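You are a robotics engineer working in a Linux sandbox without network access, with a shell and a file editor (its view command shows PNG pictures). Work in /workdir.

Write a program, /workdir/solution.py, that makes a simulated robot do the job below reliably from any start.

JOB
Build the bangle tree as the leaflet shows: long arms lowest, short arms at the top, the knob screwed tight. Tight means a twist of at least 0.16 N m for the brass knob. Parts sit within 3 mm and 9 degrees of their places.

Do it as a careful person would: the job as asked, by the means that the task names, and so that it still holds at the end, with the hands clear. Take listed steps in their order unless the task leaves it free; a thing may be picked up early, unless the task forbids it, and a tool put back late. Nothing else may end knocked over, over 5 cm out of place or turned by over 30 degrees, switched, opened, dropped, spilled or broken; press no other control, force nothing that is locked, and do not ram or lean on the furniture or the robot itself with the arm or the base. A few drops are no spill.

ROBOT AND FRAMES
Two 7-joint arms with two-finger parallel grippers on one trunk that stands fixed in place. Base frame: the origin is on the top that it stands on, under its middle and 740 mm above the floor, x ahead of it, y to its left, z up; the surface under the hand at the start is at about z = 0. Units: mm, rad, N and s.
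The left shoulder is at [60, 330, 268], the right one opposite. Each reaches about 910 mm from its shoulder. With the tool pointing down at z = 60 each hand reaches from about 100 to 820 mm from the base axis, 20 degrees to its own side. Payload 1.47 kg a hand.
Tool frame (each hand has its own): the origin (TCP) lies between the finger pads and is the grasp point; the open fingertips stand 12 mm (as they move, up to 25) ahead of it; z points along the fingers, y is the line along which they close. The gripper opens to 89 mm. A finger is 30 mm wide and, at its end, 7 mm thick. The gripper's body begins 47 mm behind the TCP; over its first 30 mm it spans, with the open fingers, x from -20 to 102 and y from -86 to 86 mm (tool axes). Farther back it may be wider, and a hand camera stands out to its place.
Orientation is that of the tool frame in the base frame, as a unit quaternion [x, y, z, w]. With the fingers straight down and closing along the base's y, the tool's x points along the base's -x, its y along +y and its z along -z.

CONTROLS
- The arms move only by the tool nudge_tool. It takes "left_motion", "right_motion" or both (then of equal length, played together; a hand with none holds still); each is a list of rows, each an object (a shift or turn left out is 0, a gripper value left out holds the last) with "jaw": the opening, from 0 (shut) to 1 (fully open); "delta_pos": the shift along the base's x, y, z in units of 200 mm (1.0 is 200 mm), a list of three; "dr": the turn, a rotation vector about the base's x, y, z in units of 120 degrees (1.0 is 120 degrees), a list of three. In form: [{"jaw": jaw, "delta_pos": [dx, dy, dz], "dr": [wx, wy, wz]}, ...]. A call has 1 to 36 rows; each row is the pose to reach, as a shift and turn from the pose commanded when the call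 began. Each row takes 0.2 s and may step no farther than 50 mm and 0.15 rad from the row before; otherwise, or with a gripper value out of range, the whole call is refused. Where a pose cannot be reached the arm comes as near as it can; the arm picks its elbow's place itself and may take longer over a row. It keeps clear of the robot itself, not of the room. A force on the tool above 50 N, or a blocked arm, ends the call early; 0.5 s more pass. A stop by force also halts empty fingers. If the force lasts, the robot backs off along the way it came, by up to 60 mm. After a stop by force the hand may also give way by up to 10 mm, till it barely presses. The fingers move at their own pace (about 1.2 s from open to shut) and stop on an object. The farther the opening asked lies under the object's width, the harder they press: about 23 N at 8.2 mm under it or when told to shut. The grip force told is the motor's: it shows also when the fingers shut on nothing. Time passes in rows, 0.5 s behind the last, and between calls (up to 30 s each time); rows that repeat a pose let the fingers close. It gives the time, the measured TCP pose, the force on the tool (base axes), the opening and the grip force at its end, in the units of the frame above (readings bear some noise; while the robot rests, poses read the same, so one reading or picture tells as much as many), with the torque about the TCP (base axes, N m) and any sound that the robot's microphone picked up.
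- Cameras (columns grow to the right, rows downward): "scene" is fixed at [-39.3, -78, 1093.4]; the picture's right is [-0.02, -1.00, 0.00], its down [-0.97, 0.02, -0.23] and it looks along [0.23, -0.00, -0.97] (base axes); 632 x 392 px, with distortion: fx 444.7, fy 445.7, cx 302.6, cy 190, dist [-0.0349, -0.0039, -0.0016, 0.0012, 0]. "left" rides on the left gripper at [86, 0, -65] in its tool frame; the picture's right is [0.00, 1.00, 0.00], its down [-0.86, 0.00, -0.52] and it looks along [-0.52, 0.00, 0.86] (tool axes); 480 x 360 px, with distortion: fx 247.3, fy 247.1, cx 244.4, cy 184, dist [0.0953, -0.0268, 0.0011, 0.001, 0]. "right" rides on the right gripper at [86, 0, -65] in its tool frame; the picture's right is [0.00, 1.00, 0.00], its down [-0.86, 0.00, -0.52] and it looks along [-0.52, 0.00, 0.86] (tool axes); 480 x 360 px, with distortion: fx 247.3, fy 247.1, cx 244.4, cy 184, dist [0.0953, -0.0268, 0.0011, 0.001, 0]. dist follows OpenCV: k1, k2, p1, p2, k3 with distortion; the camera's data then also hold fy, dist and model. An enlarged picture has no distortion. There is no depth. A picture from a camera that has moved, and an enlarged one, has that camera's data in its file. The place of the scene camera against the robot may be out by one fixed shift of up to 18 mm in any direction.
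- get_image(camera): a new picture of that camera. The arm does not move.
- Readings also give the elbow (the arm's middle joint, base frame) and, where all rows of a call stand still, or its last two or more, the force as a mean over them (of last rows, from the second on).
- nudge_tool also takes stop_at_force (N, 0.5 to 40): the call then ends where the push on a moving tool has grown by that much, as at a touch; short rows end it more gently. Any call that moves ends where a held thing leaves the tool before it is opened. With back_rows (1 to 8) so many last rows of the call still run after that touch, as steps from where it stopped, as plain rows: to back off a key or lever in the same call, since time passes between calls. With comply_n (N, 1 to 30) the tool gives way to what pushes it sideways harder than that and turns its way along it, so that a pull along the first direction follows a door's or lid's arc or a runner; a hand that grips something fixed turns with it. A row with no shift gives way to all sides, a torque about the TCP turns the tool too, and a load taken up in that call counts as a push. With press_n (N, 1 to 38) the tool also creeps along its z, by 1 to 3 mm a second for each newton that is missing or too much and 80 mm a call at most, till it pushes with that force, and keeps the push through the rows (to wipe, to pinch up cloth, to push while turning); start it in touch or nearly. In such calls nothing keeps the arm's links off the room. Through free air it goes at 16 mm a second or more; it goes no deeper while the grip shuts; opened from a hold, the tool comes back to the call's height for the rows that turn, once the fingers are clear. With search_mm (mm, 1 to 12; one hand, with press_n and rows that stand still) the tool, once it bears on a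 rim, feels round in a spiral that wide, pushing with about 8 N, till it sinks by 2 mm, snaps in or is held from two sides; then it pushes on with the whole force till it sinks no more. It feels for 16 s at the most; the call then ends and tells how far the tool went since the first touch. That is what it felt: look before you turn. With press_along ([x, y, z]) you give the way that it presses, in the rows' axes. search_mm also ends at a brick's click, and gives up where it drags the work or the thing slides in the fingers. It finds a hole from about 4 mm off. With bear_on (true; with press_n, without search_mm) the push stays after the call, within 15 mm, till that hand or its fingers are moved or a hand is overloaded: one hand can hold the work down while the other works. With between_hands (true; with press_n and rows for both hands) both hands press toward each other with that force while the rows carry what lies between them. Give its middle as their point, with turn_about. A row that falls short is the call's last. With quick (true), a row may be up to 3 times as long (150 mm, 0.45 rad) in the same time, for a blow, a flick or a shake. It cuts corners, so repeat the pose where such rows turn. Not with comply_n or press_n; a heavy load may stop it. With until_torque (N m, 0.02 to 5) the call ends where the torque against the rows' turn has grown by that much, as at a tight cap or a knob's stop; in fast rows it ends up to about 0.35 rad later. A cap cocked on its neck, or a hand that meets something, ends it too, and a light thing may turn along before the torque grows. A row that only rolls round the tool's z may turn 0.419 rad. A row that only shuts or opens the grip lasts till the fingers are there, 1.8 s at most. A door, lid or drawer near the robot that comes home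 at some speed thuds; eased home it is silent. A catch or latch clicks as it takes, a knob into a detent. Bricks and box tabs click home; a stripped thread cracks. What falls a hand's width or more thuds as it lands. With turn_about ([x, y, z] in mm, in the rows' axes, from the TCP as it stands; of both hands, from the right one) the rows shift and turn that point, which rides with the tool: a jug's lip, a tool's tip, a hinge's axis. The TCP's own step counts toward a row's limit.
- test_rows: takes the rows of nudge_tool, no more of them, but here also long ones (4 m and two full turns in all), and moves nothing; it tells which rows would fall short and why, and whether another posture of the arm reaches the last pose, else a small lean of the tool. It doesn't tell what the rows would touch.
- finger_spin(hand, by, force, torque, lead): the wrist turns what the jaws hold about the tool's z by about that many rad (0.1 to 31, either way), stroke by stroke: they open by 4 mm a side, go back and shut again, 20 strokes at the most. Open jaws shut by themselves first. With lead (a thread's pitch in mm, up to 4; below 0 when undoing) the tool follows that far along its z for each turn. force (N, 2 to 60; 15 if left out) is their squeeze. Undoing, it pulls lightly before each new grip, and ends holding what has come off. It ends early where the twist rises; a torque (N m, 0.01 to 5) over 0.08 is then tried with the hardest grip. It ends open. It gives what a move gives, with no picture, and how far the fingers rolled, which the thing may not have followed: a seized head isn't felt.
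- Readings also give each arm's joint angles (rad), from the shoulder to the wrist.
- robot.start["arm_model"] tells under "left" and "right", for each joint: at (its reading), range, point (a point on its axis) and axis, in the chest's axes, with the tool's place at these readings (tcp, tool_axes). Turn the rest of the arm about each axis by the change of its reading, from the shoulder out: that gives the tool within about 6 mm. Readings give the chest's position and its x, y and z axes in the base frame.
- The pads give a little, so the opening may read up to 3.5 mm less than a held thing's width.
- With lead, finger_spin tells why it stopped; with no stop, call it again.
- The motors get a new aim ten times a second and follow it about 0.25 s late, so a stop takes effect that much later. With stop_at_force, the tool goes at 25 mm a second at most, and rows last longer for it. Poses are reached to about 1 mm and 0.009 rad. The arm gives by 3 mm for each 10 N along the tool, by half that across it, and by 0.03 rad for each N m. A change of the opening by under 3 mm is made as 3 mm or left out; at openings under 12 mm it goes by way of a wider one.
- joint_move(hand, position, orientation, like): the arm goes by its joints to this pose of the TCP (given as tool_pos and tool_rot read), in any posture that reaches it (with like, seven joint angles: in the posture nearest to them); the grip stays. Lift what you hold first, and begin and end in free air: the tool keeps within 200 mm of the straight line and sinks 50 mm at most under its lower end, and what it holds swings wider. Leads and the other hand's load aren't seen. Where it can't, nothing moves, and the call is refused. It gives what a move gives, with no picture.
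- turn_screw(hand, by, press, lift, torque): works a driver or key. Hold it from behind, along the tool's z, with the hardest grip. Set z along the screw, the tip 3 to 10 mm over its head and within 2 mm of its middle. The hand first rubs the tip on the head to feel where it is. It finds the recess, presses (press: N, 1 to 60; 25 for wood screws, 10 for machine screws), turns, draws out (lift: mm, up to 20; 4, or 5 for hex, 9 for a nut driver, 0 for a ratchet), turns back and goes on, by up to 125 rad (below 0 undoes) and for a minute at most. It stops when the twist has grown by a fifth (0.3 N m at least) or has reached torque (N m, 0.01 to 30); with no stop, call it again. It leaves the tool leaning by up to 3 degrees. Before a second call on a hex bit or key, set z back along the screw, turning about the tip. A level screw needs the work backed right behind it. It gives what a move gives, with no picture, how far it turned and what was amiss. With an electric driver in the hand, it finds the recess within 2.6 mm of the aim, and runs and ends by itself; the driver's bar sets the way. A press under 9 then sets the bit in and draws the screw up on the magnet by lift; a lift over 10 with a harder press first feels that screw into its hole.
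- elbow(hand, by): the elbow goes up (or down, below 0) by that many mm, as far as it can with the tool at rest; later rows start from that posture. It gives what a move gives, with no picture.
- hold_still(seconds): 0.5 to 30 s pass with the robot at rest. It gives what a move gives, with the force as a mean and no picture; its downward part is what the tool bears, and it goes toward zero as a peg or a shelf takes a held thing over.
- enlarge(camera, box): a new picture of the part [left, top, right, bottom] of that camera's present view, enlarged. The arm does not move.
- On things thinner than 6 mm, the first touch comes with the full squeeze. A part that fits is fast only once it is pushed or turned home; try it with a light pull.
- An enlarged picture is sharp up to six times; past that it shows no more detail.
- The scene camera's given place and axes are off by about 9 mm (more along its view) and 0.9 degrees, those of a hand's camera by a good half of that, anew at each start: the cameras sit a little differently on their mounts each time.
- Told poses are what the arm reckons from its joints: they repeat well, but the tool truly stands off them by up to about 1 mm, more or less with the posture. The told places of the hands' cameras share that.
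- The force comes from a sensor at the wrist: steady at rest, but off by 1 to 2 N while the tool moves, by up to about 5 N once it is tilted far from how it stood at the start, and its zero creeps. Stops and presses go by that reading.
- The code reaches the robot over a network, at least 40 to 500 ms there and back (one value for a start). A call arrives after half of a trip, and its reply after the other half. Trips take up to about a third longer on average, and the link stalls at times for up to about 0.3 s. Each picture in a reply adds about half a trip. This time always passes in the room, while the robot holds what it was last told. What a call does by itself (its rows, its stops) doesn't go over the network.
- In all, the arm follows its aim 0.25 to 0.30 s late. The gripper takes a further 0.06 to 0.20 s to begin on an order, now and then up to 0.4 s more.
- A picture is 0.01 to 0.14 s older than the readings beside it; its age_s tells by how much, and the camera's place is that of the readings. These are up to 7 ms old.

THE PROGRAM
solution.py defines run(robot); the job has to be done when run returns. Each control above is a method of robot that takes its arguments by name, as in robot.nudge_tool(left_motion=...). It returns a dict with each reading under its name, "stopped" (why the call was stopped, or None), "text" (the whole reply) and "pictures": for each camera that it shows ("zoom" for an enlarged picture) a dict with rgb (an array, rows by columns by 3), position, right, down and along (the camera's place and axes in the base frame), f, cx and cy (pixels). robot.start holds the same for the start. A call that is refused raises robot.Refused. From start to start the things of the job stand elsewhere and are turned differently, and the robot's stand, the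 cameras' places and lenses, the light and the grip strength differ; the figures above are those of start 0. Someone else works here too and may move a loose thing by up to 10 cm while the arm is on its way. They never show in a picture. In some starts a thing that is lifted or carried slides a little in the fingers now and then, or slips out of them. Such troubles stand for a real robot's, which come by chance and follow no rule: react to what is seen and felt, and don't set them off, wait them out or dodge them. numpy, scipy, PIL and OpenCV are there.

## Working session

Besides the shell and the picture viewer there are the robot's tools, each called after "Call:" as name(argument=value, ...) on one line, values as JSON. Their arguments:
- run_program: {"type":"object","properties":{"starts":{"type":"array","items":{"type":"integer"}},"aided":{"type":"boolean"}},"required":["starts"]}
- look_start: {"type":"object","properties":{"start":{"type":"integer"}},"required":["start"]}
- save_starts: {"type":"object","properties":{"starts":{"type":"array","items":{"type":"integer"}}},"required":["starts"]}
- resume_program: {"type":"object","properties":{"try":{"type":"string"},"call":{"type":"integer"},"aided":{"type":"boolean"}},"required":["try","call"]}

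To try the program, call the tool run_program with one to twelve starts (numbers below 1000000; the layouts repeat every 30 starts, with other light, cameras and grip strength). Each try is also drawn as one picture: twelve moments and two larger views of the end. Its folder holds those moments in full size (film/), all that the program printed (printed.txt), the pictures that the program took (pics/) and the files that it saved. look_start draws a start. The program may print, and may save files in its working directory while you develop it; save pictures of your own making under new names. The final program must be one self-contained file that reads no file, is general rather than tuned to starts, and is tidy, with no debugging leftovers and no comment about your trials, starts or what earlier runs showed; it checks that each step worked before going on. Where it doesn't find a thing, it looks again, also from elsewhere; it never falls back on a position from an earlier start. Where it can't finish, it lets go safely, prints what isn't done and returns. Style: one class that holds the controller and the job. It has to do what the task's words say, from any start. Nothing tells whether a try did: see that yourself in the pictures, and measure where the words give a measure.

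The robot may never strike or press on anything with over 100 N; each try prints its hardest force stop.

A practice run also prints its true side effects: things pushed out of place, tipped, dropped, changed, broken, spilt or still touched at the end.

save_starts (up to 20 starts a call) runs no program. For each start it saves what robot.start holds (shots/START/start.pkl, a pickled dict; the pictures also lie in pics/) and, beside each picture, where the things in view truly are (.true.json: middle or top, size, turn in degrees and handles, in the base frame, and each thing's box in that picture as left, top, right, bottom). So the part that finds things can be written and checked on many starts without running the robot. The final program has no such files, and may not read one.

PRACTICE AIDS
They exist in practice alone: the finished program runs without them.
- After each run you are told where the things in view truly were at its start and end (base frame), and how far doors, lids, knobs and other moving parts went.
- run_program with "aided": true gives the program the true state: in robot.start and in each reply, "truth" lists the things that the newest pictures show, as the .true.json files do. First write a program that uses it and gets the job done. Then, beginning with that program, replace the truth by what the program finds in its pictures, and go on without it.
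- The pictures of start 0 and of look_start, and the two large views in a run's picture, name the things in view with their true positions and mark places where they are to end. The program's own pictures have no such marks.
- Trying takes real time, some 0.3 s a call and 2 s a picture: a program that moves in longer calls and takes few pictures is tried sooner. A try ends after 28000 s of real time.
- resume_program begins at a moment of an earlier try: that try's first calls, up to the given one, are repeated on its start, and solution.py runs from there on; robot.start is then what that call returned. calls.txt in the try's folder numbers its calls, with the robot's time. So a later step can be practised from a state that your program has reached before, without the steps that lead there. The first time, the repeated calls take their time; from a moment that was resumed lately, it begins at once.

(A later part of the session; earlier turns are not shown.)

```bash
cd /workdir; sed -n 1,520p dev/src/g_job.py
```

```text
# ------------------------------------------------------------------ the job

POST_TOP, TREE_RADIUS, SLOT_RADIUS, SLOT_DEPTH, THREAD_DEPTH = 196.0, 122.0, 11.4, 18.0, 7.0
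FULL_OPENING, GRASP_ROOM, RELEASE_ROOM, BASE_ROOM = 89.0, 14.0, 9.0, 72.0
KNOB_TORQUE = 0.23
# Where the hands survey the table from: radius, bearing, height and twist about the arm's base, and lean.
STATIONS = {
    "left": [(400, 10, 380, -60, -25), (420, -25, 380, 40, -25),
             *[(440, -50, 330, twist, 0) for twist in (110, 0, -110)], (380, -66, 380, -20, -25)],
    "right": [(340, -90, 360, 90, -10), (380, -75, 380, 0, -25), (400, -40, 380, 70, -25), (400, 0, 380, -60, -25),
              *[(380, 35, 330, twist, 0) for twist in (-110, 0, 110)], (340, 60, 380, 10, -25)],
}
PARKED_JOINTS = [-1.66, -0.05, 0, 1.8, 0, 1.4, 0]
ROBOT = [drum(22, 0, 1100), drum(58, 0, 16), drum(48, 0, 45), box((-150, 74), (-28, 28), (0, 103)),
         drum(40, 0, 130) - (110, 0, 0),
         *[body + (*base, 0) for base in BASES.values() for body in (drum(63, 0, 10), drum(53, 0, 330))]]
# Costs for choosing among moves: by the margin kept from obstacles, and for a stop on the table on the way.
CROWDING = dict(zip((0, *MARGINS), (100, 6, 2.5, 0.8, 0)))
DETOUR = 2.0
# Where a part that sticks on its way into its seat is tried next: shifts along its x and y.
PROBES = (((0, 0), (0.9, 0), (-0.9, 0)), ((1.8, 0), (-1.8, 0), (0, 0)), ((0, 0.9), (0, -0.9)))


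def slots(kind):
    """The four poses of an arm in the axes of its hub."""
    first = pose((SLOT_RADIUS + KINDS[kind].length / 2, 0, 22 - SLOT_DEPTH))
    return [pose(yaw=yaw) @ first for yaw in range(0, 360, 90)]


def tier(hub, arm, height, turn):
    seat = pose((0, 0, height), turn)
    return [(hub, seat), *[(arm, seat @ slot) for slot in slots(arm)]]


# The steps of the leaflet: each part with its pose in the foot's axes.
TREE = [("dish", pose(16 * UP)), *tier("pale hub", "long arm", 56, 0),
        ("spool", pose(78 * UP)), *tier("dark hub", "medium arm", 110, 45),
        ("spool", pose(132 * UP)), *tier("pale hub", "short arm", 164, 0), ("knob", pose(186 * UP))]


def pieces(kind, frame):
    return [carry(frame, piece) for piece in KINDS[kind].shape.pieces]


def lowest(frame, points):
    return carry(frame, points)[:, 2].min()


def grasp(tool, cost, width, floor, opening=None):
    """A way to take a part: the tool's pose in the part's axes, raised till the fingertips stay above `floor`.

    `holding` is that pose once the fingers are shut, and `turning` the part's pose as it is let go.
    """
    opening = opening or width + GRASP_ROOM
    tips = np.vstack(finger_bodies(opening)) + (tip_lead(width) - tip_lead(opening)) * UP
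    tool = tool @ pose(-tip_lead(width) * UP)
    tool = shifted(tool, max(0, floor - lowest(tool, tips)) * UP)
    return Record(taking=tool, holding=tool, turning=np.eye(4), cost=cost, width=width, opening=opening)


def fitting_grasps(kind):
    """An arm is taken close to its head, since a longer lever would turn it between the fingers."""
    about = KINDS[kind]
    places, yaws, leans = {0: 0}, range(0, 360, 15), (0,) if kind == "knob" else (0, 15, 24, 32, 40, -20)
    if about.length:
        places, yaws, leans = {36: 0, 42: 0.6, 48: 1.2}, (0, 180), (0, 12, 24, -15, -30)
    for place, yaw, lean in product(places, yaws, leans):
        tool = tool_pose((place - about.length / 2, 0, 0), yaw, lean)
        yield grasp(tool, places[place] + abs(lean) / 30, about.width, about.floor)


def moving_grasps(kind):
    """Just to move an upright arm, fingers that are rolled or twisted will do: it turns with them as they shut.

    Where they can't get to both its sides, it is pinched by one wing of its head.
    """
    about = KINDS[kind]
    if about.length and kind in PARTS:
        places = {3: 2.5, 18: 2, 36: 0.2, 48: 0, about.length - 12: 1, about.length - 3: 2.5}
        slants = [(0, 0), *product((-18, 18, -32, 32), (0,)), *product((0, -30, 30), (-30, 30))]
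        for place, yaw, lean, (roll, twist) in product(places, (0, 180), (0, 15, 30, 42, -15, -30), slants):
            at, width = pose((place - about.length / 2, 0, 0)), 16.0 if place < 10 else about.width
            cost = places[place] + abs(lean) / 30 + abs(roll) / 6 + abs(twist) / 12
            way = grasp(at @ pose(roll=roll) @ tool_pose((0, 0, 0), yaw + twist, lean), cost, width, about.floor,
                        width + GRASP_ROOM + 0.7 * abs(twist))
            way.holding = at @ pose(yaw=-twist) @ pose(17 * UP, roll=-roll) @ pose(-17 * UP) @ inv(at) @ way.taking
            yield way
        for side, lean in product((-1, 1), (21, 25)):
            wing = (3.6 - about.length / 2, side * (4.7 + 15.5 * np.cos(np.radians(lean))), 0)
            yield grasp(tool_pose(wing, 90 * side, lean), lean / 2, 7.2, 1.5, 15)
        return
    places, yaws, leans = {0: 0}, range(0, 360, 15), (0, 15, 24, 32, 40, 50, -20, -40)
    if about.length:
        places, yaws, leans = {18: 1, 33: 0}, (0, 180), (0, 15, 30, -15, -30)
    elif about.period > 90:
        yaws = (0, 180)
    elif kind == "foot":
        yaws, leans = range(0, 360, 90), (0, 15, 24, 32, 40, -20)
    floors = {about.floor: 0, 18: 1} if about.askew else {about.floor: 0}
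    for place, yaw, lean, floor in product(places, yaws, leans, floors):
        tool = tool_pose((place - about.length / 2, 0, 0), yaw, lean)
        yield grasp(tool, places[place] + abs(lean) / 30 + floors[floor], about.width, floor)


def righting_grasps(kind):
    """A fallen part is turned about the line between the fingers till it will settle upright, and let go.

    An arm on its side is pinched for this by the upper wing of its head. An arm or the knob upside down is only
    turned onto its side.
    """
    about = KINDS[kind]
    if about.length and not about.side:
        options = [(way, pose(roll=roll), 0) for way in moving_grasps(kind) for roll in (-45, 45)]
    else:
        if about.length:
            tip = (3.6 - about.length / 2, -6.5 * about.side, 12.5)
            ways = [grasp(tool_pose(tip, -90 * about.side, 15), 0, 7.2, 0)]
        else:
            yaws = (0, 180) if about.period > 90 else range(0, 360, 30)
            ways = [grasp(tool_pose(about.shape.middle, yaw, lean) @ pose(12 * UP), abs(lean) / 30, about.width,
                          about.floor) for yaw, lean in product(yaws, (-58, -40, -20, 0, 20, 40))]
        wanted = 115 if kind == "knob (upside down)" else 0
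        options = []
        for way, angle in product(ways, np.radians(range(-120, 121, 15))):
            turn = from_vector(np.r_[0, 0, 0, angle * way.taking[:3, 1]])
            up = (turn @ about.shape.rest)[2, 2]
            tilt = np.degrees(np.arccos(np.clip(abs(up) if "spool" in kind else up, -1, 1))) - wanted
            if abs(tilt) < (20 if about.length or wanted else 61) and (turn @ way.taking)[2, 2] < -0.46:
                options.append((way, turn, (tilt / 25) ** 2))
    for way, turn, cost in options:
        part = lowest(turn, about.shape.corners)
        hand = lowest(turn @ way.taking, tool_skin(round(way.width + RELEASE_ROOM)))
        drop = max(0, part - hand + 3)
        yield altered(way, turning=shifted(turn, (drop - part) * UP), cost=way.cost + cost + drop / 8)


@lru_cache(None)
def grasps(kind, purpose):
    """The ways to take a part in order to "fit" it to the tree, to "move" it on the table or to "right" it."""
    return list({"fit": fitting_grasps, "move": moving_grasps, "right": righting_grasps}[purpose](kind))


class TreeBuilder:
    """Drives the robot through the leaflet. A step that goes wrong raises RuntimeError and is tried again."""

    def __init__(self, robot):
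        self.robot, self.reply = robot, robot.start
        self.lenses = {hand: robot.start["pictures"][hand] for hand in BASES}
        self.mounts = {hand: np.eye(4) for hand in BASES}
        self.offsets = {hand: np.eye(4) for hand in BASES}
        self.hand, self.aims, self.shunned, self.planned, self.misses = "right", {}, [], [], []
        self.foot, self.load, self.pending, self.loose, self.built = None, None, None, [], []
        self.room, self.table, self.reserved, self.site_ready = stamp(ROBOT), None, stamp([]), False
        self.tight, self.tries = False, 0

    # -------------------------------------------------------------- moving

    def call(self, control, **arguments):
        try:
            self.reply = getattr(self.robot, control)(**arguments)
        except self.robot.Refused as refusal:
            raise RuntimeError(f"{control} was refused: {refusal}") from refusal

    def tool(self):
        """The working tool's pose, in agreement with the told pose of its camera."""
        result = pose(self.reply[self.hand + "_tool_pos"])
        result[:3, :3] = Rotation.from_quat(self.reply[self.hand + "_tool_rot"]).as_matrix()
        return result @ self.offsets[self.hand]

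    def aim(self):
        return self.aims.get(self.hand, self.tool())

    def force(self):
        return np.array(self.reply[self.hand + "_contact_force"])

    def opening(self):
        return self.reply[self.hand + "_opening"]

    def set_jaws(self, opening):
        self.call("nudge_tool", **{self.hand + "_motion": [{"jaw": min(opening / FULL_OPENING, 1.0)}]})

    def reaches(self, poses):
        """Whether the working arm can go through these poses."""
        with suppress(self.robot.Refused):
            answer = self.robot.test_rows(**{self.hand + "_motion": as_rows(self.aim(), poses)})
            return "fall short" not in answer["text"]
        return False

    def shun(self, tool, cost=100):
        """Makes a pose of the working hand costly at any height, by default out of the question."""
        self.shunned.append((self.hand, tool, cost))

    def play(self, poses, **options):
        """Takes the tool through the poses, one a row. True if nothing stopped it.

        Rows count from the commanded pose, which the joints follow only roughly. So it is kept track of as
        a running mean of the poses reached.
        """
        for first in range(0, len(poses), 36):
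            rows = poses[first:first + 36]
            if not self.reaches(rows):
                self.shun(poses[-1])
                raise RuntimeError(f"the {self.hand} hand would fall short")
            self.call("nudge_tool", **{self.hand + "_motion": as_rows(self.aim(), rows)}, **options)
            strayed = self.reply["stopped"] or gap(rows[-1], self.tool())[0] > 5
            self.aims[self.hand] = between(rows[-1], self.tool(), 1.0 if strayed else 0.5)
            if strayed:
                return False
        return True

    def follow(self, *legs):
        """Takes the tool along paths through free air, slowing down between them."""
        poses = [self.aim()]
        for leg in legs:
            poses += paced([poses[-1], *leg], 40)
        if not self.play(poses[1:]):
            raise RuntimeError(f"the {self.hand} hand didn't get there: {self.reply['stopped'] or 'it fell short'}")

    def rise(self, distance):
        if distance > 1:
            self.follow([shifted(self.aim(), distance * UP)])

    def lower(self, goal, force, stride):
        """Goes straight to the goal, feeling for a touch. True if there was none."""
        start = self.aim()
        count = int(gap(start, goal)[0] / stride) + 1
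        return self.play([between(start, goal, (i + 1) / count) for i in range(count)], stop_at_force=force)

    def skin_at(self, tool):
        """The surface of the working hand, its load and its forearm, with the tool at that pose."""
        points = tool_skin(round(self.opening()))
        if self.load:
            points = np.r_[points, carry(self.load.grip, part_skin(self.load.kind))]
        return np.r_[carry(tool, points), forearm_skin(self.hand, tool)]

    def travel(self, goal):
        """Goes to the goal over everything; near the camera's pole the hand turns only ahead of it."""
        start = self.aim()
        for heights, *detours in product(self.obstacles()[::-1], (0, 130), (0, 130)):
            stops = [start, shifted(start, (detours[0], 0, 0)), shifted(goal, (detours[1], 0, 0)), goal]
            legs = [swing(BASES[self.hand], a, b) for a, b in zip(stops, stops[1:])
                    if a is stops[1] or gap(a, b)[0] > 1]
            path = arch([start, *sum(legs, [])], self.skin_at, heights)
            if max(tool[2, 3] for tool in path) < 600 and path[0][2, 3] < start[2, 3] + 280:
                return self.follow(path[:1], path[1:], [goal])
        self.shun(goal)
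        raise RuntimeError("there is no way past the camera's pole")

    def in_reach(self, stops):
        """Whether the working arm can swing through these poses."""
        path = [self.aim()]
        for stop in stops:
            path += swing(BASES[self.hand], path[-1], stop)[::-12][::-1]
        return self.reaches(path[1:37])

    def station(self, radius, bearing, height, twist, lean=0.0):
        return tool_pose(carry(pose((*BASES[self.hand], height), bearing), (radius, 0, 0)), bearing + twist, lean)

    def climb(self, *heights):
        """Goes up to the first of these heights that it can: straight, or else toward the middle of its reach."""
        for height, share in product(heights, (0, 0.3, 0.7, 1)):
            with suppress(RuntimeError):
                if self.aim()[2, 3] < height - 10:
                    raised = shifted(self.aim(), (height - self.aim()[2, 3]) * UP)
                    self.travel(between(raised, self.station(380, 0, height, 0), share))
                return
        raise RuntimeError(f"the {self.hand} hand can't rise")

    def park(self):
        """Takes the working arm to its own side, elbow up."""
        goal = self.station(330, -95 if self.hand == "right" else 95, 400, 0)
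        if gap(self.tool(), goal)[0] > 10:
            self.climb(400, 340, 280)
            self.call("joint_move", hand=self.hand, position=goal[:3, 3].tolist(),
                      orientation=Rotation.from_matrix(goal[:3, :3]).as_quat().tolist(), like=PARKED_JOINTS)
            self.aims[self.hand] = goal @ self.offsets[self.hand]

    def use(self, hand):
        if hand != self.hand:
            self.park()
            self.hand = hand

    def use_nearer(self, frame):
        self.use(min(BASES, key=lambda hand: norm(frame[:2, 3] - BASES[hand]) - 150 * (hand == self.hand)))

    # -------------------------------------------------------------- what is where

    def placed(self, part):
        """The pose of a part in its seat on the tree."""
        return self.foot.frame @ part.seat

    def top_tier(self):
        """The newest hub and its arms, if there is one."""
        hubs = [step for step, part in enumerate(self.built) if "hub" in part.kind]
        return self.built[hubs[-1]:][:5] if hubs else []

    def hub(self):
        return self.top_tier()[0]

    def forget(self, part):
        self.loose = [other for other in self.loose if other is not part]

    def missing(self):
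        known = [upright(part.kind) for part in (self.foot, self.load, *self.loose, *self.built) if part]
        return [kind for kind in PARTS if known.count(kind) < PARTS[kind].count]

    def heights(self, without=None):
        standing = [pieces(part.kind, part.frame) for part in (self.foot, *self.loose) if part and part is not without]
        standing += [pieces(part.kind, self.placed(part)) for part in self.built]
        return np.maximum(self.room, stamp(sum(standing, [])))

    def obstacles(self, without=None):
        return grown(self.heights(without))

    def tree_blockers(self, without=None):
        """The bodies of the tree, which hide what is behind them."""
        parts = [(self.foot, self.foot.frame), *[(part, self.placed(part)) for part in self.built]]
        return [(KINDS[part.kind].shape.bodies, frame) for part, frame in parts if part is not without]

    def foot_model(self, more=()):
        """The edges of the foot and its post, hidden in places by the parts on it, and the edges of some of those."""
        model = altered(KINDS["foot"].shape)
        model.bodies = model.bodies + [faces(piece) for part in self.built for piece in pieces(part.kind, part.seat)]
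        for part in more:
            model.points = np.r_[model.points, carry(part.seat, KINDS[part.kind].shape.points)]
            model.tangents = np.r_[model.tangents, KINDS[part.kind].shape.tangents @ part.seat[:3, :3].T]
        return model

    # -------------------------------------------------------------- looking

    def look(self, corners=None):
        """A picture from the working hand, enlarged round these points if any are given."""
        self.call("hold_still", seconds=0.5)
        lens = self.lenses[self.hand]
        size = np.array(lens["rgb"].shape[1::-1], float)
        middle, half = size / 2, size / 2
        if corners is not None:
            camera = Record(frame=self.tool() @ CAMERA @ self.mounts[self.hand], f=lens["f"],
                            centre=(lens["cx"], lens["cy"]))
            pixels = project(camera, corners)[0].clip(0, size)
            half = half * np.clip(max((np.ptp(pixels, axis=0) + 30) / size), 1 / 6, 1)
            middle = np.clip((pixels.min(0) + pixels.max(0)) / 2, half, size - half)
        window = np.r_[middle - half, middle + half].tolist()
        picture = self.robot.enlarge(camera=self.hand, box=window)["pictures"]["zoom"]
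        told = pose(picture["position"])
        told[:3, :3] = Rotation.from_matrix(np.c_[picture["right"], picture["down"], picture["along"]]).as_matrix()
        drift = inv(self.tool()) @ told @ inv(CAMERA)
        self.aims[self.hand], self.offsets[self.hand] = self.aim() @ drift, self.offsets[self.hand] @ drift
        fingers = [faces(body) for body in finger_bodies(self.opening())]
        return Record(rgb=picture["rgb"], f=picture["f"], centre=np.array([picture["cx"], picture["cy"]]),
                      frame=told @ self.mounts[self.hand], hand=self.hand, tool=self.tool(), fields={},
                      blockers=[(fingers, self.tool())])

    def load_blockers(self):
        return [(KINDS[self.load.kind].shape.bodies, self.tool() @ self.load.grip)]

    def look_down_on(self, place, distance, slant=0.0, across=None):
        """Points the camera at a place, at about that slant and best across the given direction."""
        maps, options = self.obstacles(), []
        for yaw, lean in product(range(0, 360, 20), (-31, -18, -5, 8)):
            tool = tool_pose((0, 0, 0), yaw, lean)
            tool = shifted(tool, place - carry(tool @ CAMERA, distance * UP))
            cost = self.effort(self.hand, tool) + abs(lean + 31 - slant) / 12 + gap(self.tool(), tool)[1] / 3
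            cost += 0 if across is None else 4 * (tool[:3, 1] @ np.cross(across, UP)) ** 4
            options.append((cost + CROWDING[clearance(maps, self.skin_at(tool))], tool))
        for cost, tool in sorted(options, key=lambda option: option[0])[:8]:
            if cost < 100 and self.in_reach([tool]):
                self.travel(tool)
                return True
        return False

    def station_views(self, more_twist=0):
        for hand in sorted(BASES, key=lambda hand: hand != self.hand):
            for radius, bearing, height, twist, lean in STATIONS[hand]:
                self.use(hand)
                if self.opening() > 20:
                    self.set_jaws(14)
                with suppress(RuntimeError):
                    self.travel(self.station(radius, bearing, height, twist - more_twist * np.sign(twist or 1), lean))
                    yield self.look()

    def views_around(self, place):
        """Pictures from above a place, turned so that the fingers hide different parts, then of the whole table."""
        for distance, turn in ((340, 0), (340, 90), (460, 45)):
            if self.look_down_on(place * (1, 1, 0), distance, across=pose(yaw=turn)[:3, 0]):
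                yield self.look()
        yield from self.station_views(60)
        yield from self.station_views()

    def survey(self):
        """Finds the parts and the obstacles, and how the cameras sit on the hands."""
        self.use("left")
        views = list(self.station_views())
        parts = merge([seen for view in views for seen in spot(view, PARTS)])
        if not any(part.kind == "foot" for part in parts):
            views += self.station_views(60)
            parts = merge([seen for view in views for seen in spot(view, PARTS)])
        if not any(part.kind == "foot" for part in parts):
            raise RuntimeError("the foot is nowhere to be seen")
        for _ in range(3):
            for hand, correction in calibrate(views, parts).items():
                self.mounts[hand] = self.mounts[hand] @ correction
                for view in views:
                    view.frame = view.frame @ correction if view.hand == hand else view.frame
        for part in parts:
            sightings = [recognise(view, part.kind, [part.frame], 14) for view in views]
            part.frame = levelled(max(filter(None, sightings), key=lambda seen: seen.merit, default=part).frame)
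        self.foot, *self.loose = parts
        for view in views:
            self.take_stock(view, self.missing())
        room, self.table = map_room(views, [self.foot, *self.loose])
        self.room = np.maximum(self.room, room)
        self.measure_foot()

    def sightings(self, view, kinds):
        """The parts of these kinds that a picture shows, apart from look-alikes among the other things."""
        return merge([seen for seen in spot(view, kinds) if self.room[cells(seen.frame[:3, 3])] == 0])

    def take_stock(self, view, kinds):
        """Notes the upright parts of these kinds in a picture; one in a new place replaces a near one that is gone."""
        view.blockers += self.tree_blockers()
        for seen in self.sightings(view, [kind for kind in kinds if kind != "foot"]):
            near = sorted(self.loose, key=lambda part: gap(part.frame, seen.frame)[0])
            alike = [part for part in near if part.kind == seen.kind and gap(part.frame, seen.frame)[0] < 120]
            if near and gap(near[0].frame, seen.frame)[0] < 16:
                near[0].frame = seen.frame if near[0].kind == seen.kind else near[0].frame
                continue
            if seen.kind not in self.missing():
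                self.forget(next((part for part in alike if not recognise(view, part.kind, [part.frame], 6)), None))
            if seen.kind in self.missing():
                self.loose.append(seen)

    def clues(self, view):
        """What may be a missing part: a known shape or, with no merit, a patch of colour that nothing explains."""
        standing = [(part.kind, part.frame) for part in (self.foot, *self.loose)]
        standing += [(part.kind, self.placed(part)) for part in self.built]
        known = cv2.dilate(np.any([outline(view, *part) for part in standing], 0).astype(np.uint8), disc(3)) > 0
        for kind in self.missing():
            shapes = self.sightings(view, [kind, f"{kind} (upside down)"] if "hub" in kind else [kind])
            yield from (seen for seen in shapes if all(gap(seen.frame, part.frame)[0] > 16 for part in self.loose))
            patches = blob_guesses(view, kind, known) if kind != "pale hub" else []
            yield from (Record(kind=kind, frame=patch, merit=0) for patch in patches if self.table[cells(patch[:3, 3])])

    def examine(self, clue):
        """Looks from nearby and from aside at what may be a part, and notes how it lies if it is one."""
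        kind, seen = upright(clue.kind), clue if clue.merit else None
        about = PARTS[kind]
        self.use_nearer(clue.frame)
        if self.look_down_on(carry(clue.frame, 10 * UP), 190, 39, clue.frame[:3, 0] if about.length else None):
            view = self.look(carry(clue.frame, drum(about.shape.corners[:, 0].max() + 25, 0, 30)))
            view.blockers += self.tree_blockers()
            seen = identify(view, kind, clue.frame)
            if not seen and clue.kind == "pale hub":
                seen = altered(clue, kind="pale hub (askew)")
        known = [part.frame for part in self.loose] + (self.misses if seen and KINDS[seen.kind].askew else [])
        if seen and all(gap(seen.frame, frame)[0] > 8 for frame in known):
            self.loose.append(seen)
            self.site_ready = False

    def find_parts(self, place):
        """Looks at what lies round a place, and farther off while a part is missing."""
        examined = []
        for count, view in enumerate(self.views_around(place)):
            self.take_stock(view, [kind for kind in PARTS if kind not in self.missing() and count == 0])
            for clue in list(self.clues(view)):
                if upright(clue.kind) in self.missing() and all(gap(clue.frame, other)[0] > 20 for other in examined):
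                    examined.append(clue.frame)
                    self.examine(clue)
            if not self.missing():
                return
        self.tries += 3

    def find_foot(self):
        """Makes sure of where the foot stands, and looks for it if it is gone."""
        foot, model = self.foot, self.foot_model()
        for view in self.views_around(foot.frame[:3, 3]):
            turned = [guess @ pose(yaw=heading(foot.frame[:, 0])) for guess in ring_guesses(view, *KINDS["foot"].rings)]
            for guess in [foot.frame, *turned]:
                frame, score = search(view, model, [guess], 8)
                seen = fit([view], model, frame, ON_TABLE, width=2.5)
                if score > 0.4 and seen.share > 0.55 and seen.count > 60:
                    moved, foot.frame = gap(foot.frame, seen.frame)[0], levelled(seen.frame)
                    self.site_ready &= moved < 20
                    return self.measure_foot()
        raise RuntimeError("the foot is nowhere to be seen")

    def measure_foot(self):
        """Measures the foot from above, and its turn by the top tier or else by the square of the post."""
        foot, model = self.foot, self.foot_model(self.top_tier())
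        self.use_nearer(foot.frame)
        if not self.look_down_on(carry(foot.frame, 130 * UP), 230):
            raise RuntimeError("no pose gives a view of the foot")
        view = self.look(carry(foot.frame, np.r_[drum(95, 0, 20), drum(80, 60, 140)]))
        frame, _ = search(view, self.foot_model(), [foot.frame], 12)
        close = self.look(carry(frame, drum(8, 170, POST_TOP)))
        turned = [frame @ pose(yaw=turn) for turn in range(-44, 45, 2)]
        frame, _ = search(view if self.top_tier() else close, model, turned, 2)
        seen = fit([view, close], model, frame, (5, 5, 0.1, 0.001, 0.001, 0.1))
        if seen.share < 0.45:
            raise RuntimeError("the foot isn't where it was")
        foot.frame = levelled(seen.frame)

    def check_tree(self):
        """Makes sure, past the held part, that the tree hasn't been moved."""
        model, view = self.foot_model([self.hub()]), self.look(carry(self.foot.frame, drum(75, 0, 130)))
        seen = fit([view], model, self.foot.frame, (2, 2, 1, 0.002, 0.002, 0.02), self.load_blockers(), width=2.5)
        if seen.share < 0.4 and seen.sighted > 100:
            raise RuntimeError("the tree isn't where it was")

    def measure(self, part):
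        """Measures a part on the table from where the hand is, and returns the picture."""
        about = KINDS[part.kind]
        view = self.look(carry(part.frame, about.shape.corners * (1.2, 1.2, 1)))
        view.blockers += [*self.tree_blockers(part), ([faces(body) for body in ROBOT], np.eye(4))]
        turns = (0, -4, 4) if about.period > 90 else range(0, about.period or 1, 6)
        if about.length and part.kind in PARTS:
            turns += (180, 176, 184)
        turned = [levelled(part.frame) @ pose(yaw=turn) for turn in turns]
        guesses = [search(view, about.shape, [shifted(frame, height * UP) for frame in turned], reach)[0]
                   for height, reach in ((-0.5, 6), (1.5, 6), (0.5, 14))]
```

```bash
cd /workdir; sed -n 520,800p dev/src/g_job.py
```

```text
                   for height, reach in ((-0.5, 6), (1.5, 6), (0.5, 14))]
        seen = best_fit([view], about.shape, guesses, (5, 5, 1, 0.001, 0.001, 0.1))
        if seen.sighted > 40 and seen.share < (0.58 if part.kind in PARTS else 0.48):
            self.forget(part)
            raise RuntimeError(f"the {part.kind} isn't where it was")
        if seen.sighted > 40:
            turn = wrap(heading((inv(part.frame) @ seen.frame)[:, 0]), about.period) if about.period else 0
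            part.frame = pose(seen.frame[:3, 3], heading(part.frame[:, 0]) + turn)
        return view

    def measure_load(self, view):
        """Measures how the held part sits in the fingers, unless the post hides it; of an arm, only to which side."""
        part, about = self.load, KINDS[self.load.kind]
        held, spread = view.tool @ part.grip, (1, 1, 1, 0.01, 0.01, 0.05)
        if about.length or part.kind == "knob":
            spread = (0.02, 0.5, 0.02, 0.001, 0.001, 0.001) if about.length else (0.3, 0.3, 1, 0.001, 0.001, 0.05)
        seen = fit([view], about.shape, held, spread, self.tree_blockers(), width=2)
        if seen.share < 0.6 and not about.length:
            guesses = [shifted(held, -slide * UP) for slide in (0, 3, 6)]
            seen = best_fit([view], about.shape, guesses, spread, self.tree_blockers(), width=2)
            if seen.share < 0.42 and seen.sighted > 25:
                raise RuntimeError(f"the {part.kind} has shifted in the fingers")
        if not about.period:
            seen.frame = seen.frame @ pose(yaw=-heading((inv(held) @ seen.frame)[:, 0]))
        part.grip = inv(view.tool) @ seen.frame

    def check_arm(self, views, slack):
        """Makes sure that the held arm has neither slid nor turned in the fingers."""
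        part = self.load
        votes = sum(end_votes(view, part.kind, view.tool @ part.grip, slack, self.tree_blockers()) for view in views)
        if votes.min() < 0:
            raise RuntimeError(f"the {part.kind} has shifted in the fingers")

    def sight(self, height):
        """Looks at the held part and its seat from both sides, at that height. Returns the tool's pose at the seat."""
        part, about, maps, views = self.load, KINDS[self.load.kind], self.obstacles(), []
        if about.length or part.kind == "knob":
            model, target = KINDS[self.hub().kind].shape, self.placed(self.hub())
            blockers, focus = self.tree_blockers(self.hub()), model.corners
        else:
            model, target, blockers, focus = self.foot_model(), self.foot.frame, [], drum(10, POST_TOP - 70, POST_TOP)
        seat = self.placed(part) @ inv(part.grip)
        for side in (-1, 1):
            stops = [shifted(seat, height * UP + seat[:3, 1] * side * far) for far in (55, 25, 0)]
            free = (stop for stop in stops if clearance(maps, self.skin_at(stop)) and self.reaches([stop]))
            self.follow([next(free, stops[-1])])
            views.append(self.look(np.r_[carry(self.tool() @ part.grip, about.shape.corners), carry(target, focus)]))
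            self.measure_load(views[-1])
        if about.length:
            self.check_arm(views, 1.4)
        for view in views:
            view.blockers.append((about.shape.bodies, view.tool @ part.grip))
        found = fit(views, model, target, (1, 1, 0.5, 0.001, 0.001, 0.01), blockers)
        if found.share < 0.5:
            raise RuntimeError("the tree isn't where it was")
        return found.frame @ inv(target) @ self.placed(part) @ inv(part.grip)

    def check_seat(self, view, part):
        """Whether the picture shows the part in its place on the tree; notes how a hub is turned."""
        about, frame, blockers = KINDS[part.kind], self.placed(part), self.tree_blockers(part)
        guesses = [frame]
        if about.length:
            rim = pose((29 - SLOT_RADIUS - about.length / 2, 0, 0))
            guesses = [frame @ rim @ pose(pitch=droop) @ inv(rim) for droop in range(8)]
        guess, _ = search(view, about.shape, guesses, 1, blockers)
        seen = fit([view], about.shape, guess, (1, 1, 1, 0.01, 0.02, 0.05), blockers)
        if "hub" in part.kind and seen.share > 0.5:
            part.seat = pose(part.seat[:3, 3], heading((inv(self.foot.frame) @ seen.frame)[:, 0]))
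        if about.length and colour_mask(view, about.colour)[outline(view, part.kind, guess)].mean() > 0.55:
            return True
        inner_end = (-about.length / 2, 0, 0)
        return seen.share > 0.5 and norm(carry(frame, inner_end) - carry(seen.frame, inner_end)) < 2.8

    def inspect_tree(self, slant):
        """Looks at the tree from aside, and notes where it stands. True if the newest part is in its place."""
        foot, model, newest = self.foot, self.foot_model(), self.built[-1]
        across = self.placed(newest)[:3, 0] if KINDS[newest.kind].length else None
        self.look_down_on(carry(foot.frame, (60 + newest.seat[2, 3] / 2) * UP), 230, slant, across)
        view = self.look(carry(foot.frame, np.r_[drum(80, 0, 16), drum(115, 60, 90), ring(75, POST_TOP + 17)]))
        frame, _ = search(view, model, [foot.frame], 12)
        seen = fit([view], model, frame, (3, 3, 0.7, 0.001, 0.001, 0.002))
        if seen.share < 0.5:
            return False
        foot.frame = pose((*seen.frame[:2, 3], 0), heading(foot.frame[:, 0]))
        view.frame = shifted(view.frame, -seen.frame[2, 3] * UP)
        if KINDS[newest.kind].length:
            self.check_seat(view, self.hub())
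        return self.check_seat(view, newest)

    # -------------------------------------------------------------- planning

    def penalty(self, hand, tool):
        return sum(cost for other, bad, cost in self.shunned
                   if other == hand and norm(tool[:2, 3] - bad[:2, 3]) < 15 and gap(tool, bad)[1] < 0.2)

    def effort(self, hand, tool):
        return strain(hand, tool) + self.penalty(hand, tool)

    def rate(self, frames, choices, maps):
        """The cost of each pose and opening of the tool, by the part's frame, the choice and the hand."""
        def costs(tool, opening):
            efforts = [self.effort(hand, tool) for hand in BASES]
            if min(efforts) >= 100:
                return [effort + CROWDING[0] for effort in efforts]
            points = carry(tool, tool_skin(round(opening)))
            margin = clearance(maps, points) if base_distance(points[:, :2]).min() > BASE_ROOM else 0
            margins = [min(margin, clearance(maps, forearm_skin(hand, tool))) if margin and effort < 100 else 0
                       for hand, effort in zip(BASES, efforts)]
            return [effort + CROWDING[margin] for effort, margin in zip(efforts, margins)]

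        known, result = {}, []
        for frame, (tool, opening) in product(frames, choices):
            key = ((frame @ tool).round(2) + 0.0).tobytes(), opening
            if key not in known:
                known[key] = costs(frame @ tool, opening)
            result.append(known[key])
        return np.reshape(result, (-1, len(choices), 2))

    def taking_costs(self, frames, ways, maps):
        return self.rate(frames, [(way.taking, way.opening) for way in ways], maps) + [[way.cost] for way in ways]

    def giving_costs(self, frames, ways, maps):
        return self.rate(frames, [(way.turning @ way.holding, way.width + RELEASE_ROOM) for way in ways], maps)

    def plans(self, part, goals, purpose, extra=0.0):
        """Ways to bring the part to one of the goals, which may have extra costs."""
        ways, maps, hands = grasps(part.kind, purpose), self.obstacles(part), list(BASES)
        costs = self.taking_costs([part.frame], ways, maps)[0] + [1.5 * (hand != self.hand) for hand in hands]
        best = np.argsort(costs.min(1))[:None if purpose == "fit" else 30]
        ways = [ways[index] for index in best]
        costs = costs[best] + self.giving_costs(goals, ways, maps) + np.reshape(extra, (-1, 1, 1))
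        return [altered(ways[way], cost=costs[goal, way, hand], part=part, goal=goals[goal] @ ways[way].turning,
                        hand=hands[hand], purpose=purpose) for goal, way, hand in np.argwhere(costs < 100)]

    def spots(self, part):
        """Poses on the bare table, clear of everything and of the tree to come, where the part could be put down."""
        free = self.table & (self.heights(part) == 0) & (self.reserved == 0)
        margins = CELL * cv2.distanceTransform(free.astype(np.uint8), cv2.DIST_L2, 5)
        places = [np.array(place, float) for place in product(range(120, 600, 20), range(-900, 700, 20))]
        places = [place for place in places if 220 < base_distance(place) < 600 and margins[cells(place)] > 28]
        step, room = 45 if KINDS[part.kind].period > 90 else 90, 16 if part.kind in PARTS else 28
        places.sort(key=lambda place: norm(place - self.foot.frame[:2, 3]) - 4 * min(margins[cells(place)], 80))
        chosen, result = [], []
        for place in places:
            if len(chosen) < 25 and all(norm(place - other) > 65 for other in chosen):
                frames = [pose((*place, 0), heading(part.frame[:, 0]) + turn) for turn in range(0, 360, step)]
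                frames = [frame for frame in frames if margins[cells(carry(frame, part_skin(part.kind)))].min() > room]
                chosen, result = chosen + [place] * bool(frames), result + frames
        return result

    def detours(self, part, giving):
        """Ways to put the part down where it is easier to take, given the costs at the tree by grasp and hand."""
        spots, maps = self.spots(part), grown(np.maximum(self.heights(part), self.reserved))
        ways = DETOUR + np.array([gap(spot, part.frame)[0] + gap(spot, self.foot.frame)[0] for spot in spots]) / 600
        fitting = ways + (self.taking_costs(spots, grasps(upright(part.kind), "fit"), maps) + giving).min((1, 2))
        if part.kind in PARTS or KINDS[part.kind].askew:
            return self.plans(part, spots, "move", fitting)
        righting = ways + self.taking_costs(spots, grasps(part.kind, "right"), maps).min((1, 2))
        righting += fitting.min(initial=100) + 6
        return self.plans(part, spots, "right", fitting) + self.plans(part, spots, "move", righting)

    def choose(self, plans, limit=100):
        """The best of the plans that the arms can carry out, or None. Poses out of reach are shunned."""
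        tries = 0
        for plan in sorted(plans, key=lambda plan: plan.cost):
            take, give = plan.part.frame @ plan.taking, plan.goal @ plan.holding
            if plan.cost > limit or tries > 25:
                break
            if self.penalty(plan.hand, take) + self.penalty(plan.hand, give) >= 100:
                continue
            self.use(plan.hand)
            over, above = shifted(take, 100 * UP), shifted(give, max(POST_TOP + 20 - plan.goal[2, 3], 40) * UP)
            stops, upper_arm_roll = [over, take, over, above, give], self.reply[self.hand + "_joint angles"][2]
            if abs(upper_arm_roll) > 1.2 and not self.in_reach(stops):
                self.park()
            if self.in_reach(stops):
                self.planned = [(plan.hand, take), (plan.hand, give)]
                return plan
            self.shun(give if self.in_reach([over, take]) else take)
            tries += 1
        return None

    def choose_site(self):
        """Where to build: where the foot stands if a hand gets all round it there, else the nearest such place.

        A foot that is moved anyway is also turned, so that no slot of the lowest hub faces the arm's base.
        """
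        here = self.foot.frame[:2, 3]
        places = here + np.array(list(product(range(-300, 301, 10), repeat=2)), float)
        margins = CELL * cv2.distanceTransform((self.room == 0).astype(np.uint8), cv2.DIST_L2, 5)[cells(places)]
        radii = base_distance(places)
        lengths = norm(places - here, axis=1)
        excesses = (335 - radii) / 14, (radii - 480) / 30, (175 - margins) / 16
        costs = sum(np.maximum(excess, 0) ** 2 for excess in excesses)
        costs += lengths / 60 + 6 * (lengths > 0) + 100 * (places[:, 0] < 200)
        passable = cv2.erode((self.table & (self.room == 0)).astype(np.uint8), disc(40))
        for share in np.linspace(0.3, 1, 8):
            costs += 100 * (lengths > 0) * (passable[cells(here + share * (places - here))] == 0)
        for part in self.loose:
            along = np.clip((places - here) @ (part.frame[:2, 3] - here) / np.maximum(lengths, 1) ** 2, 0, 1)
            size = norm(KINDS[part.kind].shape.corners[:, :2], axis=1).max()
            costs += 1.5 * (norm(here + along[:, None] * (places - here) - part.frame[:2, 3], axis=1) < 90 + size)
        site, turn = places[costs.argmin()], heading(self.foot.frame[:, 0])
        if lengths[costs.argmin()] > 0:
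            turn += wrap(heading(min((site - base for base in BASES.values()), key=norm)) + 45 - turn, 90)
        return pose((*site, 0), turn)

    def in_the_way(self, part, way):
        """Whether the part may lean on another, or lies on the foot's way, under the tree to come or too near it."""
        points = carry(part.frame, part_skin(part.kind))
        if KINDS[part.kind].askew or clearance(way, points) < 8:
            return True
        if part.kind != "dish" and clearance(grown(self.reserved), points) < 4:
            return True
        ways = grasps(upright(part.kind), "fit")
        maps = [grown(np.maximum(self.heights(part), more)) for more in (0, self.reserved)]
        now, later = (self.taking_costs([part.frame], ways, heights).min() for heights in maps)
        return part.kind != "dish" and later > min(now, 100) + 2.5

    # -------------------------------------------------------------- handling

    def holding(self):
        return abs(self.opening() - self.load.width) < 4

    def take(self, plan):
        """Grips the part. False if it lies otherwise than planned for."""
        part, about, planned = plan.part, KINDS[plan.part.kind], plan.part.frame
        self.set_jaws(plan.opening)
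        self.travel(shifted(planned @ plan.taking, 55 * UP))
        view = None if about.askew else self.measure(part)
        if gap(planned, part.frame)[0] > 4 or gap(planned, part.frame)[1] > 0.1:
            return False
        goal, pinching = levelled(part.frame) @ plan.taking, about.side and plan.purpose == "right"
        self.follow([shifted(goal, 35 * UP)])
        if not self.lower(shifted(goal, (3 if pinching else 0) * UP), 6, 5):
            if self.tool()[2, 3] > goal[2, 3] + (16 if about.askew else 3):
                self.shun(goal)
                raise RuntimeError(f"the fingers met something at the {part.kind}")
            self.play([shifted(self.aim(), UP)])
        if pinching:
            self.lower(shifted(goal, -2 * UP), 3, 1)
        elif about.length and plan.purpose == "fit":
            views = [view, self.look(carry(part.frame, about.shape.corners))]
            part.frame = fit(views, about.shape, part.frame, (1, 1, 1, 0.001, 0.004, 0.02), self.tree_blockers()).frame
        self.set_jaws(0)
        self.forget(part)
        part.width = self.opening()
        narrowest = 5 if about.askew else min(plan.width, about.width) - 4.6
        if not narrowest < part.width < plan.width + (2.5 if plan.purpose == "fit" else 10):
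            self.misses += [part.frame] * (part.width < 5)
            self.set_jaws(max(part.width, plan.width) + RELEASE_ROOM)
            raise RuntimeError(f"the fingers missed the {part.kind}")
        error = to_vector(inv(self.tool()) @ part.frame @ plan.taking)
        part.grip = from_vector(error * (1, 0, 1, 0, 1, 0)) @ inv(plan.holding)
        self.load = part
        if part is not self.foot:
            self.draw_out()
        return True

    def draw_out(self):
        """Draws the held part out from under the tree's arms, if it lies there."""
        points = carry(self.load.frame, part_skin(self.load.kind))
        tree = stamp([piece for part in self.built[2:] for piece in pieces(part.kind, self.placed(part))])
        if grown(tree)[1][cells(points)].any():
            points = (points - self.foot.frame[:3, 3]) * (1, 1, 0)
            outward, raised = points.mean(0) / norm(points.mean(0)), shifted(self.aim(), 14 * UP)
            self.follow([raised], [shifted(raised, max(TREE_RADIUS - (points @ outward).min(), 1) * outward)])

    def release(self):
        """Opens the fingers and draws them back along their faces."""
        self.set_jaws(max(self.load.width, KINDS[self.load.kind].width) + RELEASE_ROOM)
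        self.load, across = None, self.aim()[:3, 1]
        self.follow([shifted(self.aim(), 30 * (UP - across[2] * across))])

    def set_down(self, place, height=20.0):
        """Puts the held part on the table in that pose, feeling its way down from that height."""
        part = self.load
        goal = place @ inv(part.grip)
        self.travel(shifted(goal, height * UP))
        if height <= 20 or self.lower(shifted(goal, 20 * UP), 4, 5):
            self.lower(shifted(goal, -2 * UP), 4, 2)
```

```bash
cd /workdir; sed -n 800,1040p dev/src/g_job.py
```

```text
            self.lower(shifted(goal, -2 * UP), 4, 2)
        if self.tool()[2, 3] > goal[2, 3] + (14 if height <= 20 else 28):
            self.shun(goal)
            raise RuntimeError(f"the {part.kind} met something on the table")
        if not self.holding():
            raise RuntimeError(f"the {part.kind} has left the fingers")
        part.frame = levelled(self.tool() @ part.grip)
        self.loose += [part] * (part.kind in PARTS)
        self.release()
        if part.kind not in PARTS:
            self.find_parts(place[:3, 3])

    def put_back(self):
        """Puts the held part down where it came from, or else at a free spot; the tree may stand anywhere."""
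        part, maps, height = self.load, self.obstacles(), POST_TOP + 15
        places, tool = [levelled(part.frame), *self.spots(part)], shifted(inv(part.grip), 6 * UP)
        costs = self.rate(places, [(tool, part.width + RELEASE_ROOM)], maps)[:, 0, list(BASES).index(self.hand)]
        costs[0] += -2 if clearance(maps, carry(places[0], part_skin(part.kind) + UP)) else 100
        for index in np.argsort(costs)[:15]:
            if costs[index] < 90 and self.in_reach([shifted(places[index] @ tool, height * UP), places[index] @ tool]):
                return self.set_down(places[index], height)
        self.shunned = []
        self.park()
        raise RuntimeError(f"there is no place to put the {part.kind} down")

    def move_foot(self, site):
        """Carries the foot by its post, just clear of the table."""
        plan = self.choose(self.plans(self.foot, [site @ pose(yaw=turn) for turn in (0, -12, 12)], "move", (0, 1, 1)))
        if not plan:
            raise RuntimeError("no way was found to move the foot")
        if self.take(plan):
            try:
                self.follow([shifted(self.aim(), 10 * UP)], [shifted(plan.goal @ inv(self.foot.grip), 10 * UP)])
            finally:
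                self.lower(shifted(self.aim(), -13 * UP), 6, 1)
                self.foot.frame = levelled(self.tool() @ self.foot.grip)
                self.release()
            self.measure_foot()

    def prepare_site(self):
        """Clears the place where the tree is to stand and, if the foot has to be moved there, its way."""
        site = self.choose_site() if len(self.built) < 3 else self.foot.frame
        moving = bool(gap(site, self.foot.frame)[0] > 5)
        way = stamp([np.r_[carry(site, drum(76, 0, 50)), carry(self.foot.frame, drum(76, 0, 50))]] * moving)
        tree = [piece for kind, seat in [("foot", np.eye(4)), *TREE] for piece in pieces(kind, site @ seat)]
        self.reserved = np.maximum(way, stamp(tree + [carry(site, drum(118, 0, 90))] * moving))
        giving = [strain(hand, tool_pose((*site[:2, 3], 150), heading(site[:2, 3] - BASES[hand]))) for hand in BASES]
        for _ in self.loose[:]:
            parts = [part for part in self.loose if self.in_the_way(part, grown(way))]
            plan = next(filter(None, (self.choose(self.detours(part, giving)) for part in parts)), None)
            if not plan:
                break
            if self.take(plan):
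                self.set_down(plan.goal)
        if moving:
            if any(clearance(grown(way), carry(part.frame, part_skin(part.kind))) < 4 for part in self.loose):
                raise RuntimeError("the foot's way can't be cleared")
            self.move_foot(site)
        self.site_ready = gap(site, self.foot.frame)[0] < 10

    def press_down(self, height, stride, touches):
        """Goes down to that height, and after each touch gives way to what pushes sideways. True if it got there."""
        rest = self.force()
        for _ in range(touches):
            if self.lower(shifted(self.aim(), (height - self.aim()[2, 3]) * UP), 3, stride):
                return True
            if not self.holding():
                raise RuntimeError(f"the {self.load.kind} has left the fingers")
            push = (self.force() - rest) * (1, 1, 0)
            self.play([shifted(self.aim(), 0.6 * push / max(norm(push), 1) + UP)])
            stride = min(stride, 2)
        return False

    def sink(self, level, depth):
        """Lowers the held part by about that depth, to where the tool is at that level. True if it gets there."""
        part = self.load
        if KINDS[part.kind].length:
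            if not self.press_down(level + 3, 1.2, 2) and self.tool()[2, 3] > level + 6:
                return False
            self.check_arm([self.look(carry(self.tool() @ part.grip, KINDS[part.kind].shape.corners))], 3)
            self.check_tree()
            self.lower(shifted(self.aim(), (level - 1.5 - self.aim()[2, 3]) * UP), 4, 1)
            return True
        stages = [(THREAD_DEPTH + 3, 1.2)] if part.kind == "knob" else [(depth - 20, 1.2), (11, 5)]
        if not all(self.press_down(level + height, stride, 3) for height, stride in stages):
            return False
        goal = shifted(self.aim(), (level - 6 - self.aim()[2, 3]) * UP)
        if self.lower(goal, 4 if part.kind == "knob" else 10, 1):
            raise RuntimeError(f"nothing bears the {part.kind}")
        return part.kind != "knob" or self.tool()[2, 3] < level + THREAD_DEPTH + 1.3

    def insert(self):
        """Lowers the held part over the post or into its slot; where it sticks, tries again a little to the side."""
        part, length = self.load, KINDS[self.load.kind].length
        depth = SLOT_DEPTH if length else POST_TOP - part.seat[2, 3]
        hover = depth + (22 if length else 14)
        seat = self.placed(part) @ inv(part.grip)
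        self.travel(shifted(seat, max(hover, POST_TOP + 14 - part.seat[2, 3]) * UP))
        if length:
            self.check_tree()
            self.follow([shifted(seat, hover * UP)])
        for probes in PROBES:
            seat = self.sight(hover)
            self.follow([shifted(seat, (hover - 4) * UP)])
            for along, across in probes:
                start = shifted(seat, self.placed(part)[:3, :2] @ (along + (0.3 if length else 0), across))
                self.follow([shifted(start, (depth + 5) * UP)])
                if self.sink(seat[2, 3], depth):
                    return
                self.rise(seat[2, 3] + depth + 5 - self.aim()[2, 3])
            self.rise(hover - depth - 5)
        raise RuntimeError(f"the {part.kind} doesn't go into its place")

    def screw_down(self):
        """Spins the knob down its thread. True once it is tight."""
        for _ in range(7):
            self.call("finger_spin", hand=self.hand, by=31, force=20, torque=KNOB_TORQUE, lead=1.0)
            self.aims[self.hand] = self.tool()
            if "torque asked" in (self.reply["stopped"] or ""):
                return True
            if self.opening() < 20:
                raise RuntimeError("the knob has left the fingers")
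        return False

    # -------------------------------------------------------------- the job

    def confirm(self, part):
        """Counts the part as built if it is seen in its place, from one of several sides."""
        self.built.append(part)
        for slant in (39, 15, 28):
            with suppress(RuntimeError):
                if self.inspect_tree(slant):
                    self.pending, self.tries = None, 0
                    return True
                if slant == 15:
                    self.find_foot()
        self.built.pop()
        return False

    def add(self, kind, seat):
        """Does one step of the leaflet, or first moves its part to where that can be done."""
        parts = [part for part in self.loose if upright(part.kind) == kind]
        if not parts:
            raise RuntimeError(f"no {kind} is to be seen")
        seats = [seat @ pose(yaw=yaw) for yaw in range(0, 360, 90 if "hub" in kind else 15)]
        if KINDS[kind].length:
            seats = [self.hub().seat @ slot for slot in slots(kind)]
            seats = [seat for seat in seats if all(gap(seat, part.seat)[0] > 20 for part in self.built)]
        goals = [self.foot.frame @ seat for seat in seats]
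        plans = [plan for part in parts if part.kind == kind for plan in self.plans(part, goals, "fit")]
        shunned, plan = len(self.shunned), self.choose(plans, 7)
        if not plan:
            giving = self.giving_costs(goals, grasps(kind, "fit"), self.obstacles()).min(0)
            if kind == "long arm" and giving.min() >= 100:
                return self.move_foot(self.foot.frame @ pose(yaw=45))
            plan = self.choose(plans + [plan for part in parts for plan in self.detours(part, giving)])
        if not plan:
            if len(self.shunned) == shunned:
                self.shunned, self.loose = [], [part for part in self.loose if upright(part.kind) != kind]
            self.park()
            raise RuntimeError(f"no way was found to bring a {kind} to its place")
        if self.take(plan):
            if plan.purpose == "fit":
                self.fit_part(plan.part, inv(self.foot.frame) @ plan.goal)
            else:
                self.set_down(plan.goal)

    def fit_part(self, part, seat):
        """Puts the held part into its seat, screws it down if it is the knob, and checks the result."""
        part.seat, self.pending = seat, part
        self.insert()
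        self.tight = part.kind == "knob" and self.holding() and self.screw_down()
        self.release()
        if not self.confirm(part):
            raise RuntimeError(f"the {part.kind} isn't in its place")

    def empty_hand(self):
        self.climb(270)
        if self.load and self.holding():
            self.put_back()
        self.load = None
        self.set_jaws(14)

    def recover(self):
        """After a setback gets the hand free and empty, and looks at what has changed, last of all on the tree."""
        place = self.tool()[:3, 3]
        self.shunned += [(hand, tool, 1.5) for hand, tool in self.planned]
        self.planned = []
        self.empty_hand()
        if self.foot:
            self.find_foot()
            self.find_parts(place)
        if self.pending and self.pending.kind in self.missing():
            self.confirm(self.pending)
        self.pending = None

    def advance(self):
        if not self.foot:
            self.survey()
            if self.missing():
                self.find_parts(self.foot.frame[:3, 3])
        elif not self.site_ready:
            self.prepare_site()
        else:
            self.add(*TREE[len(self.built)])

    def build(self):
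        troubled = False
        while len(self.built) < len(TREE) and self.tries < 20:
            self.tries += 1
            try:
                if troubled:
                    self.recover()
                troubled = False
                if len(self.built) < len(TREE):
                    self.advance()
            except (RuntimeError, ValueError, LookupError, cv2.error, self.robot.Refused) as setback:
                print("Setback:", setback)
                troubled = True
        self.finish()

    def finish(self):
        """Lets go of what is held, clears the hands and tells what isn't done."""
        for step in (self.empty_hand, self.empty_hand, self.park):
            with suppress(RuntimeError):
                step()
        if len(self.built) < len(TREE):
            print("Not done; not on the tree:", ", ".join(kind for kind, _ in TREE[len(self.built):]))
        else:
            print("The tree is built and its knob is tight." if self.tight else "Not done: the knob isn't tight.")


def run(robot):
    TreeBuilder(robot).build()
```

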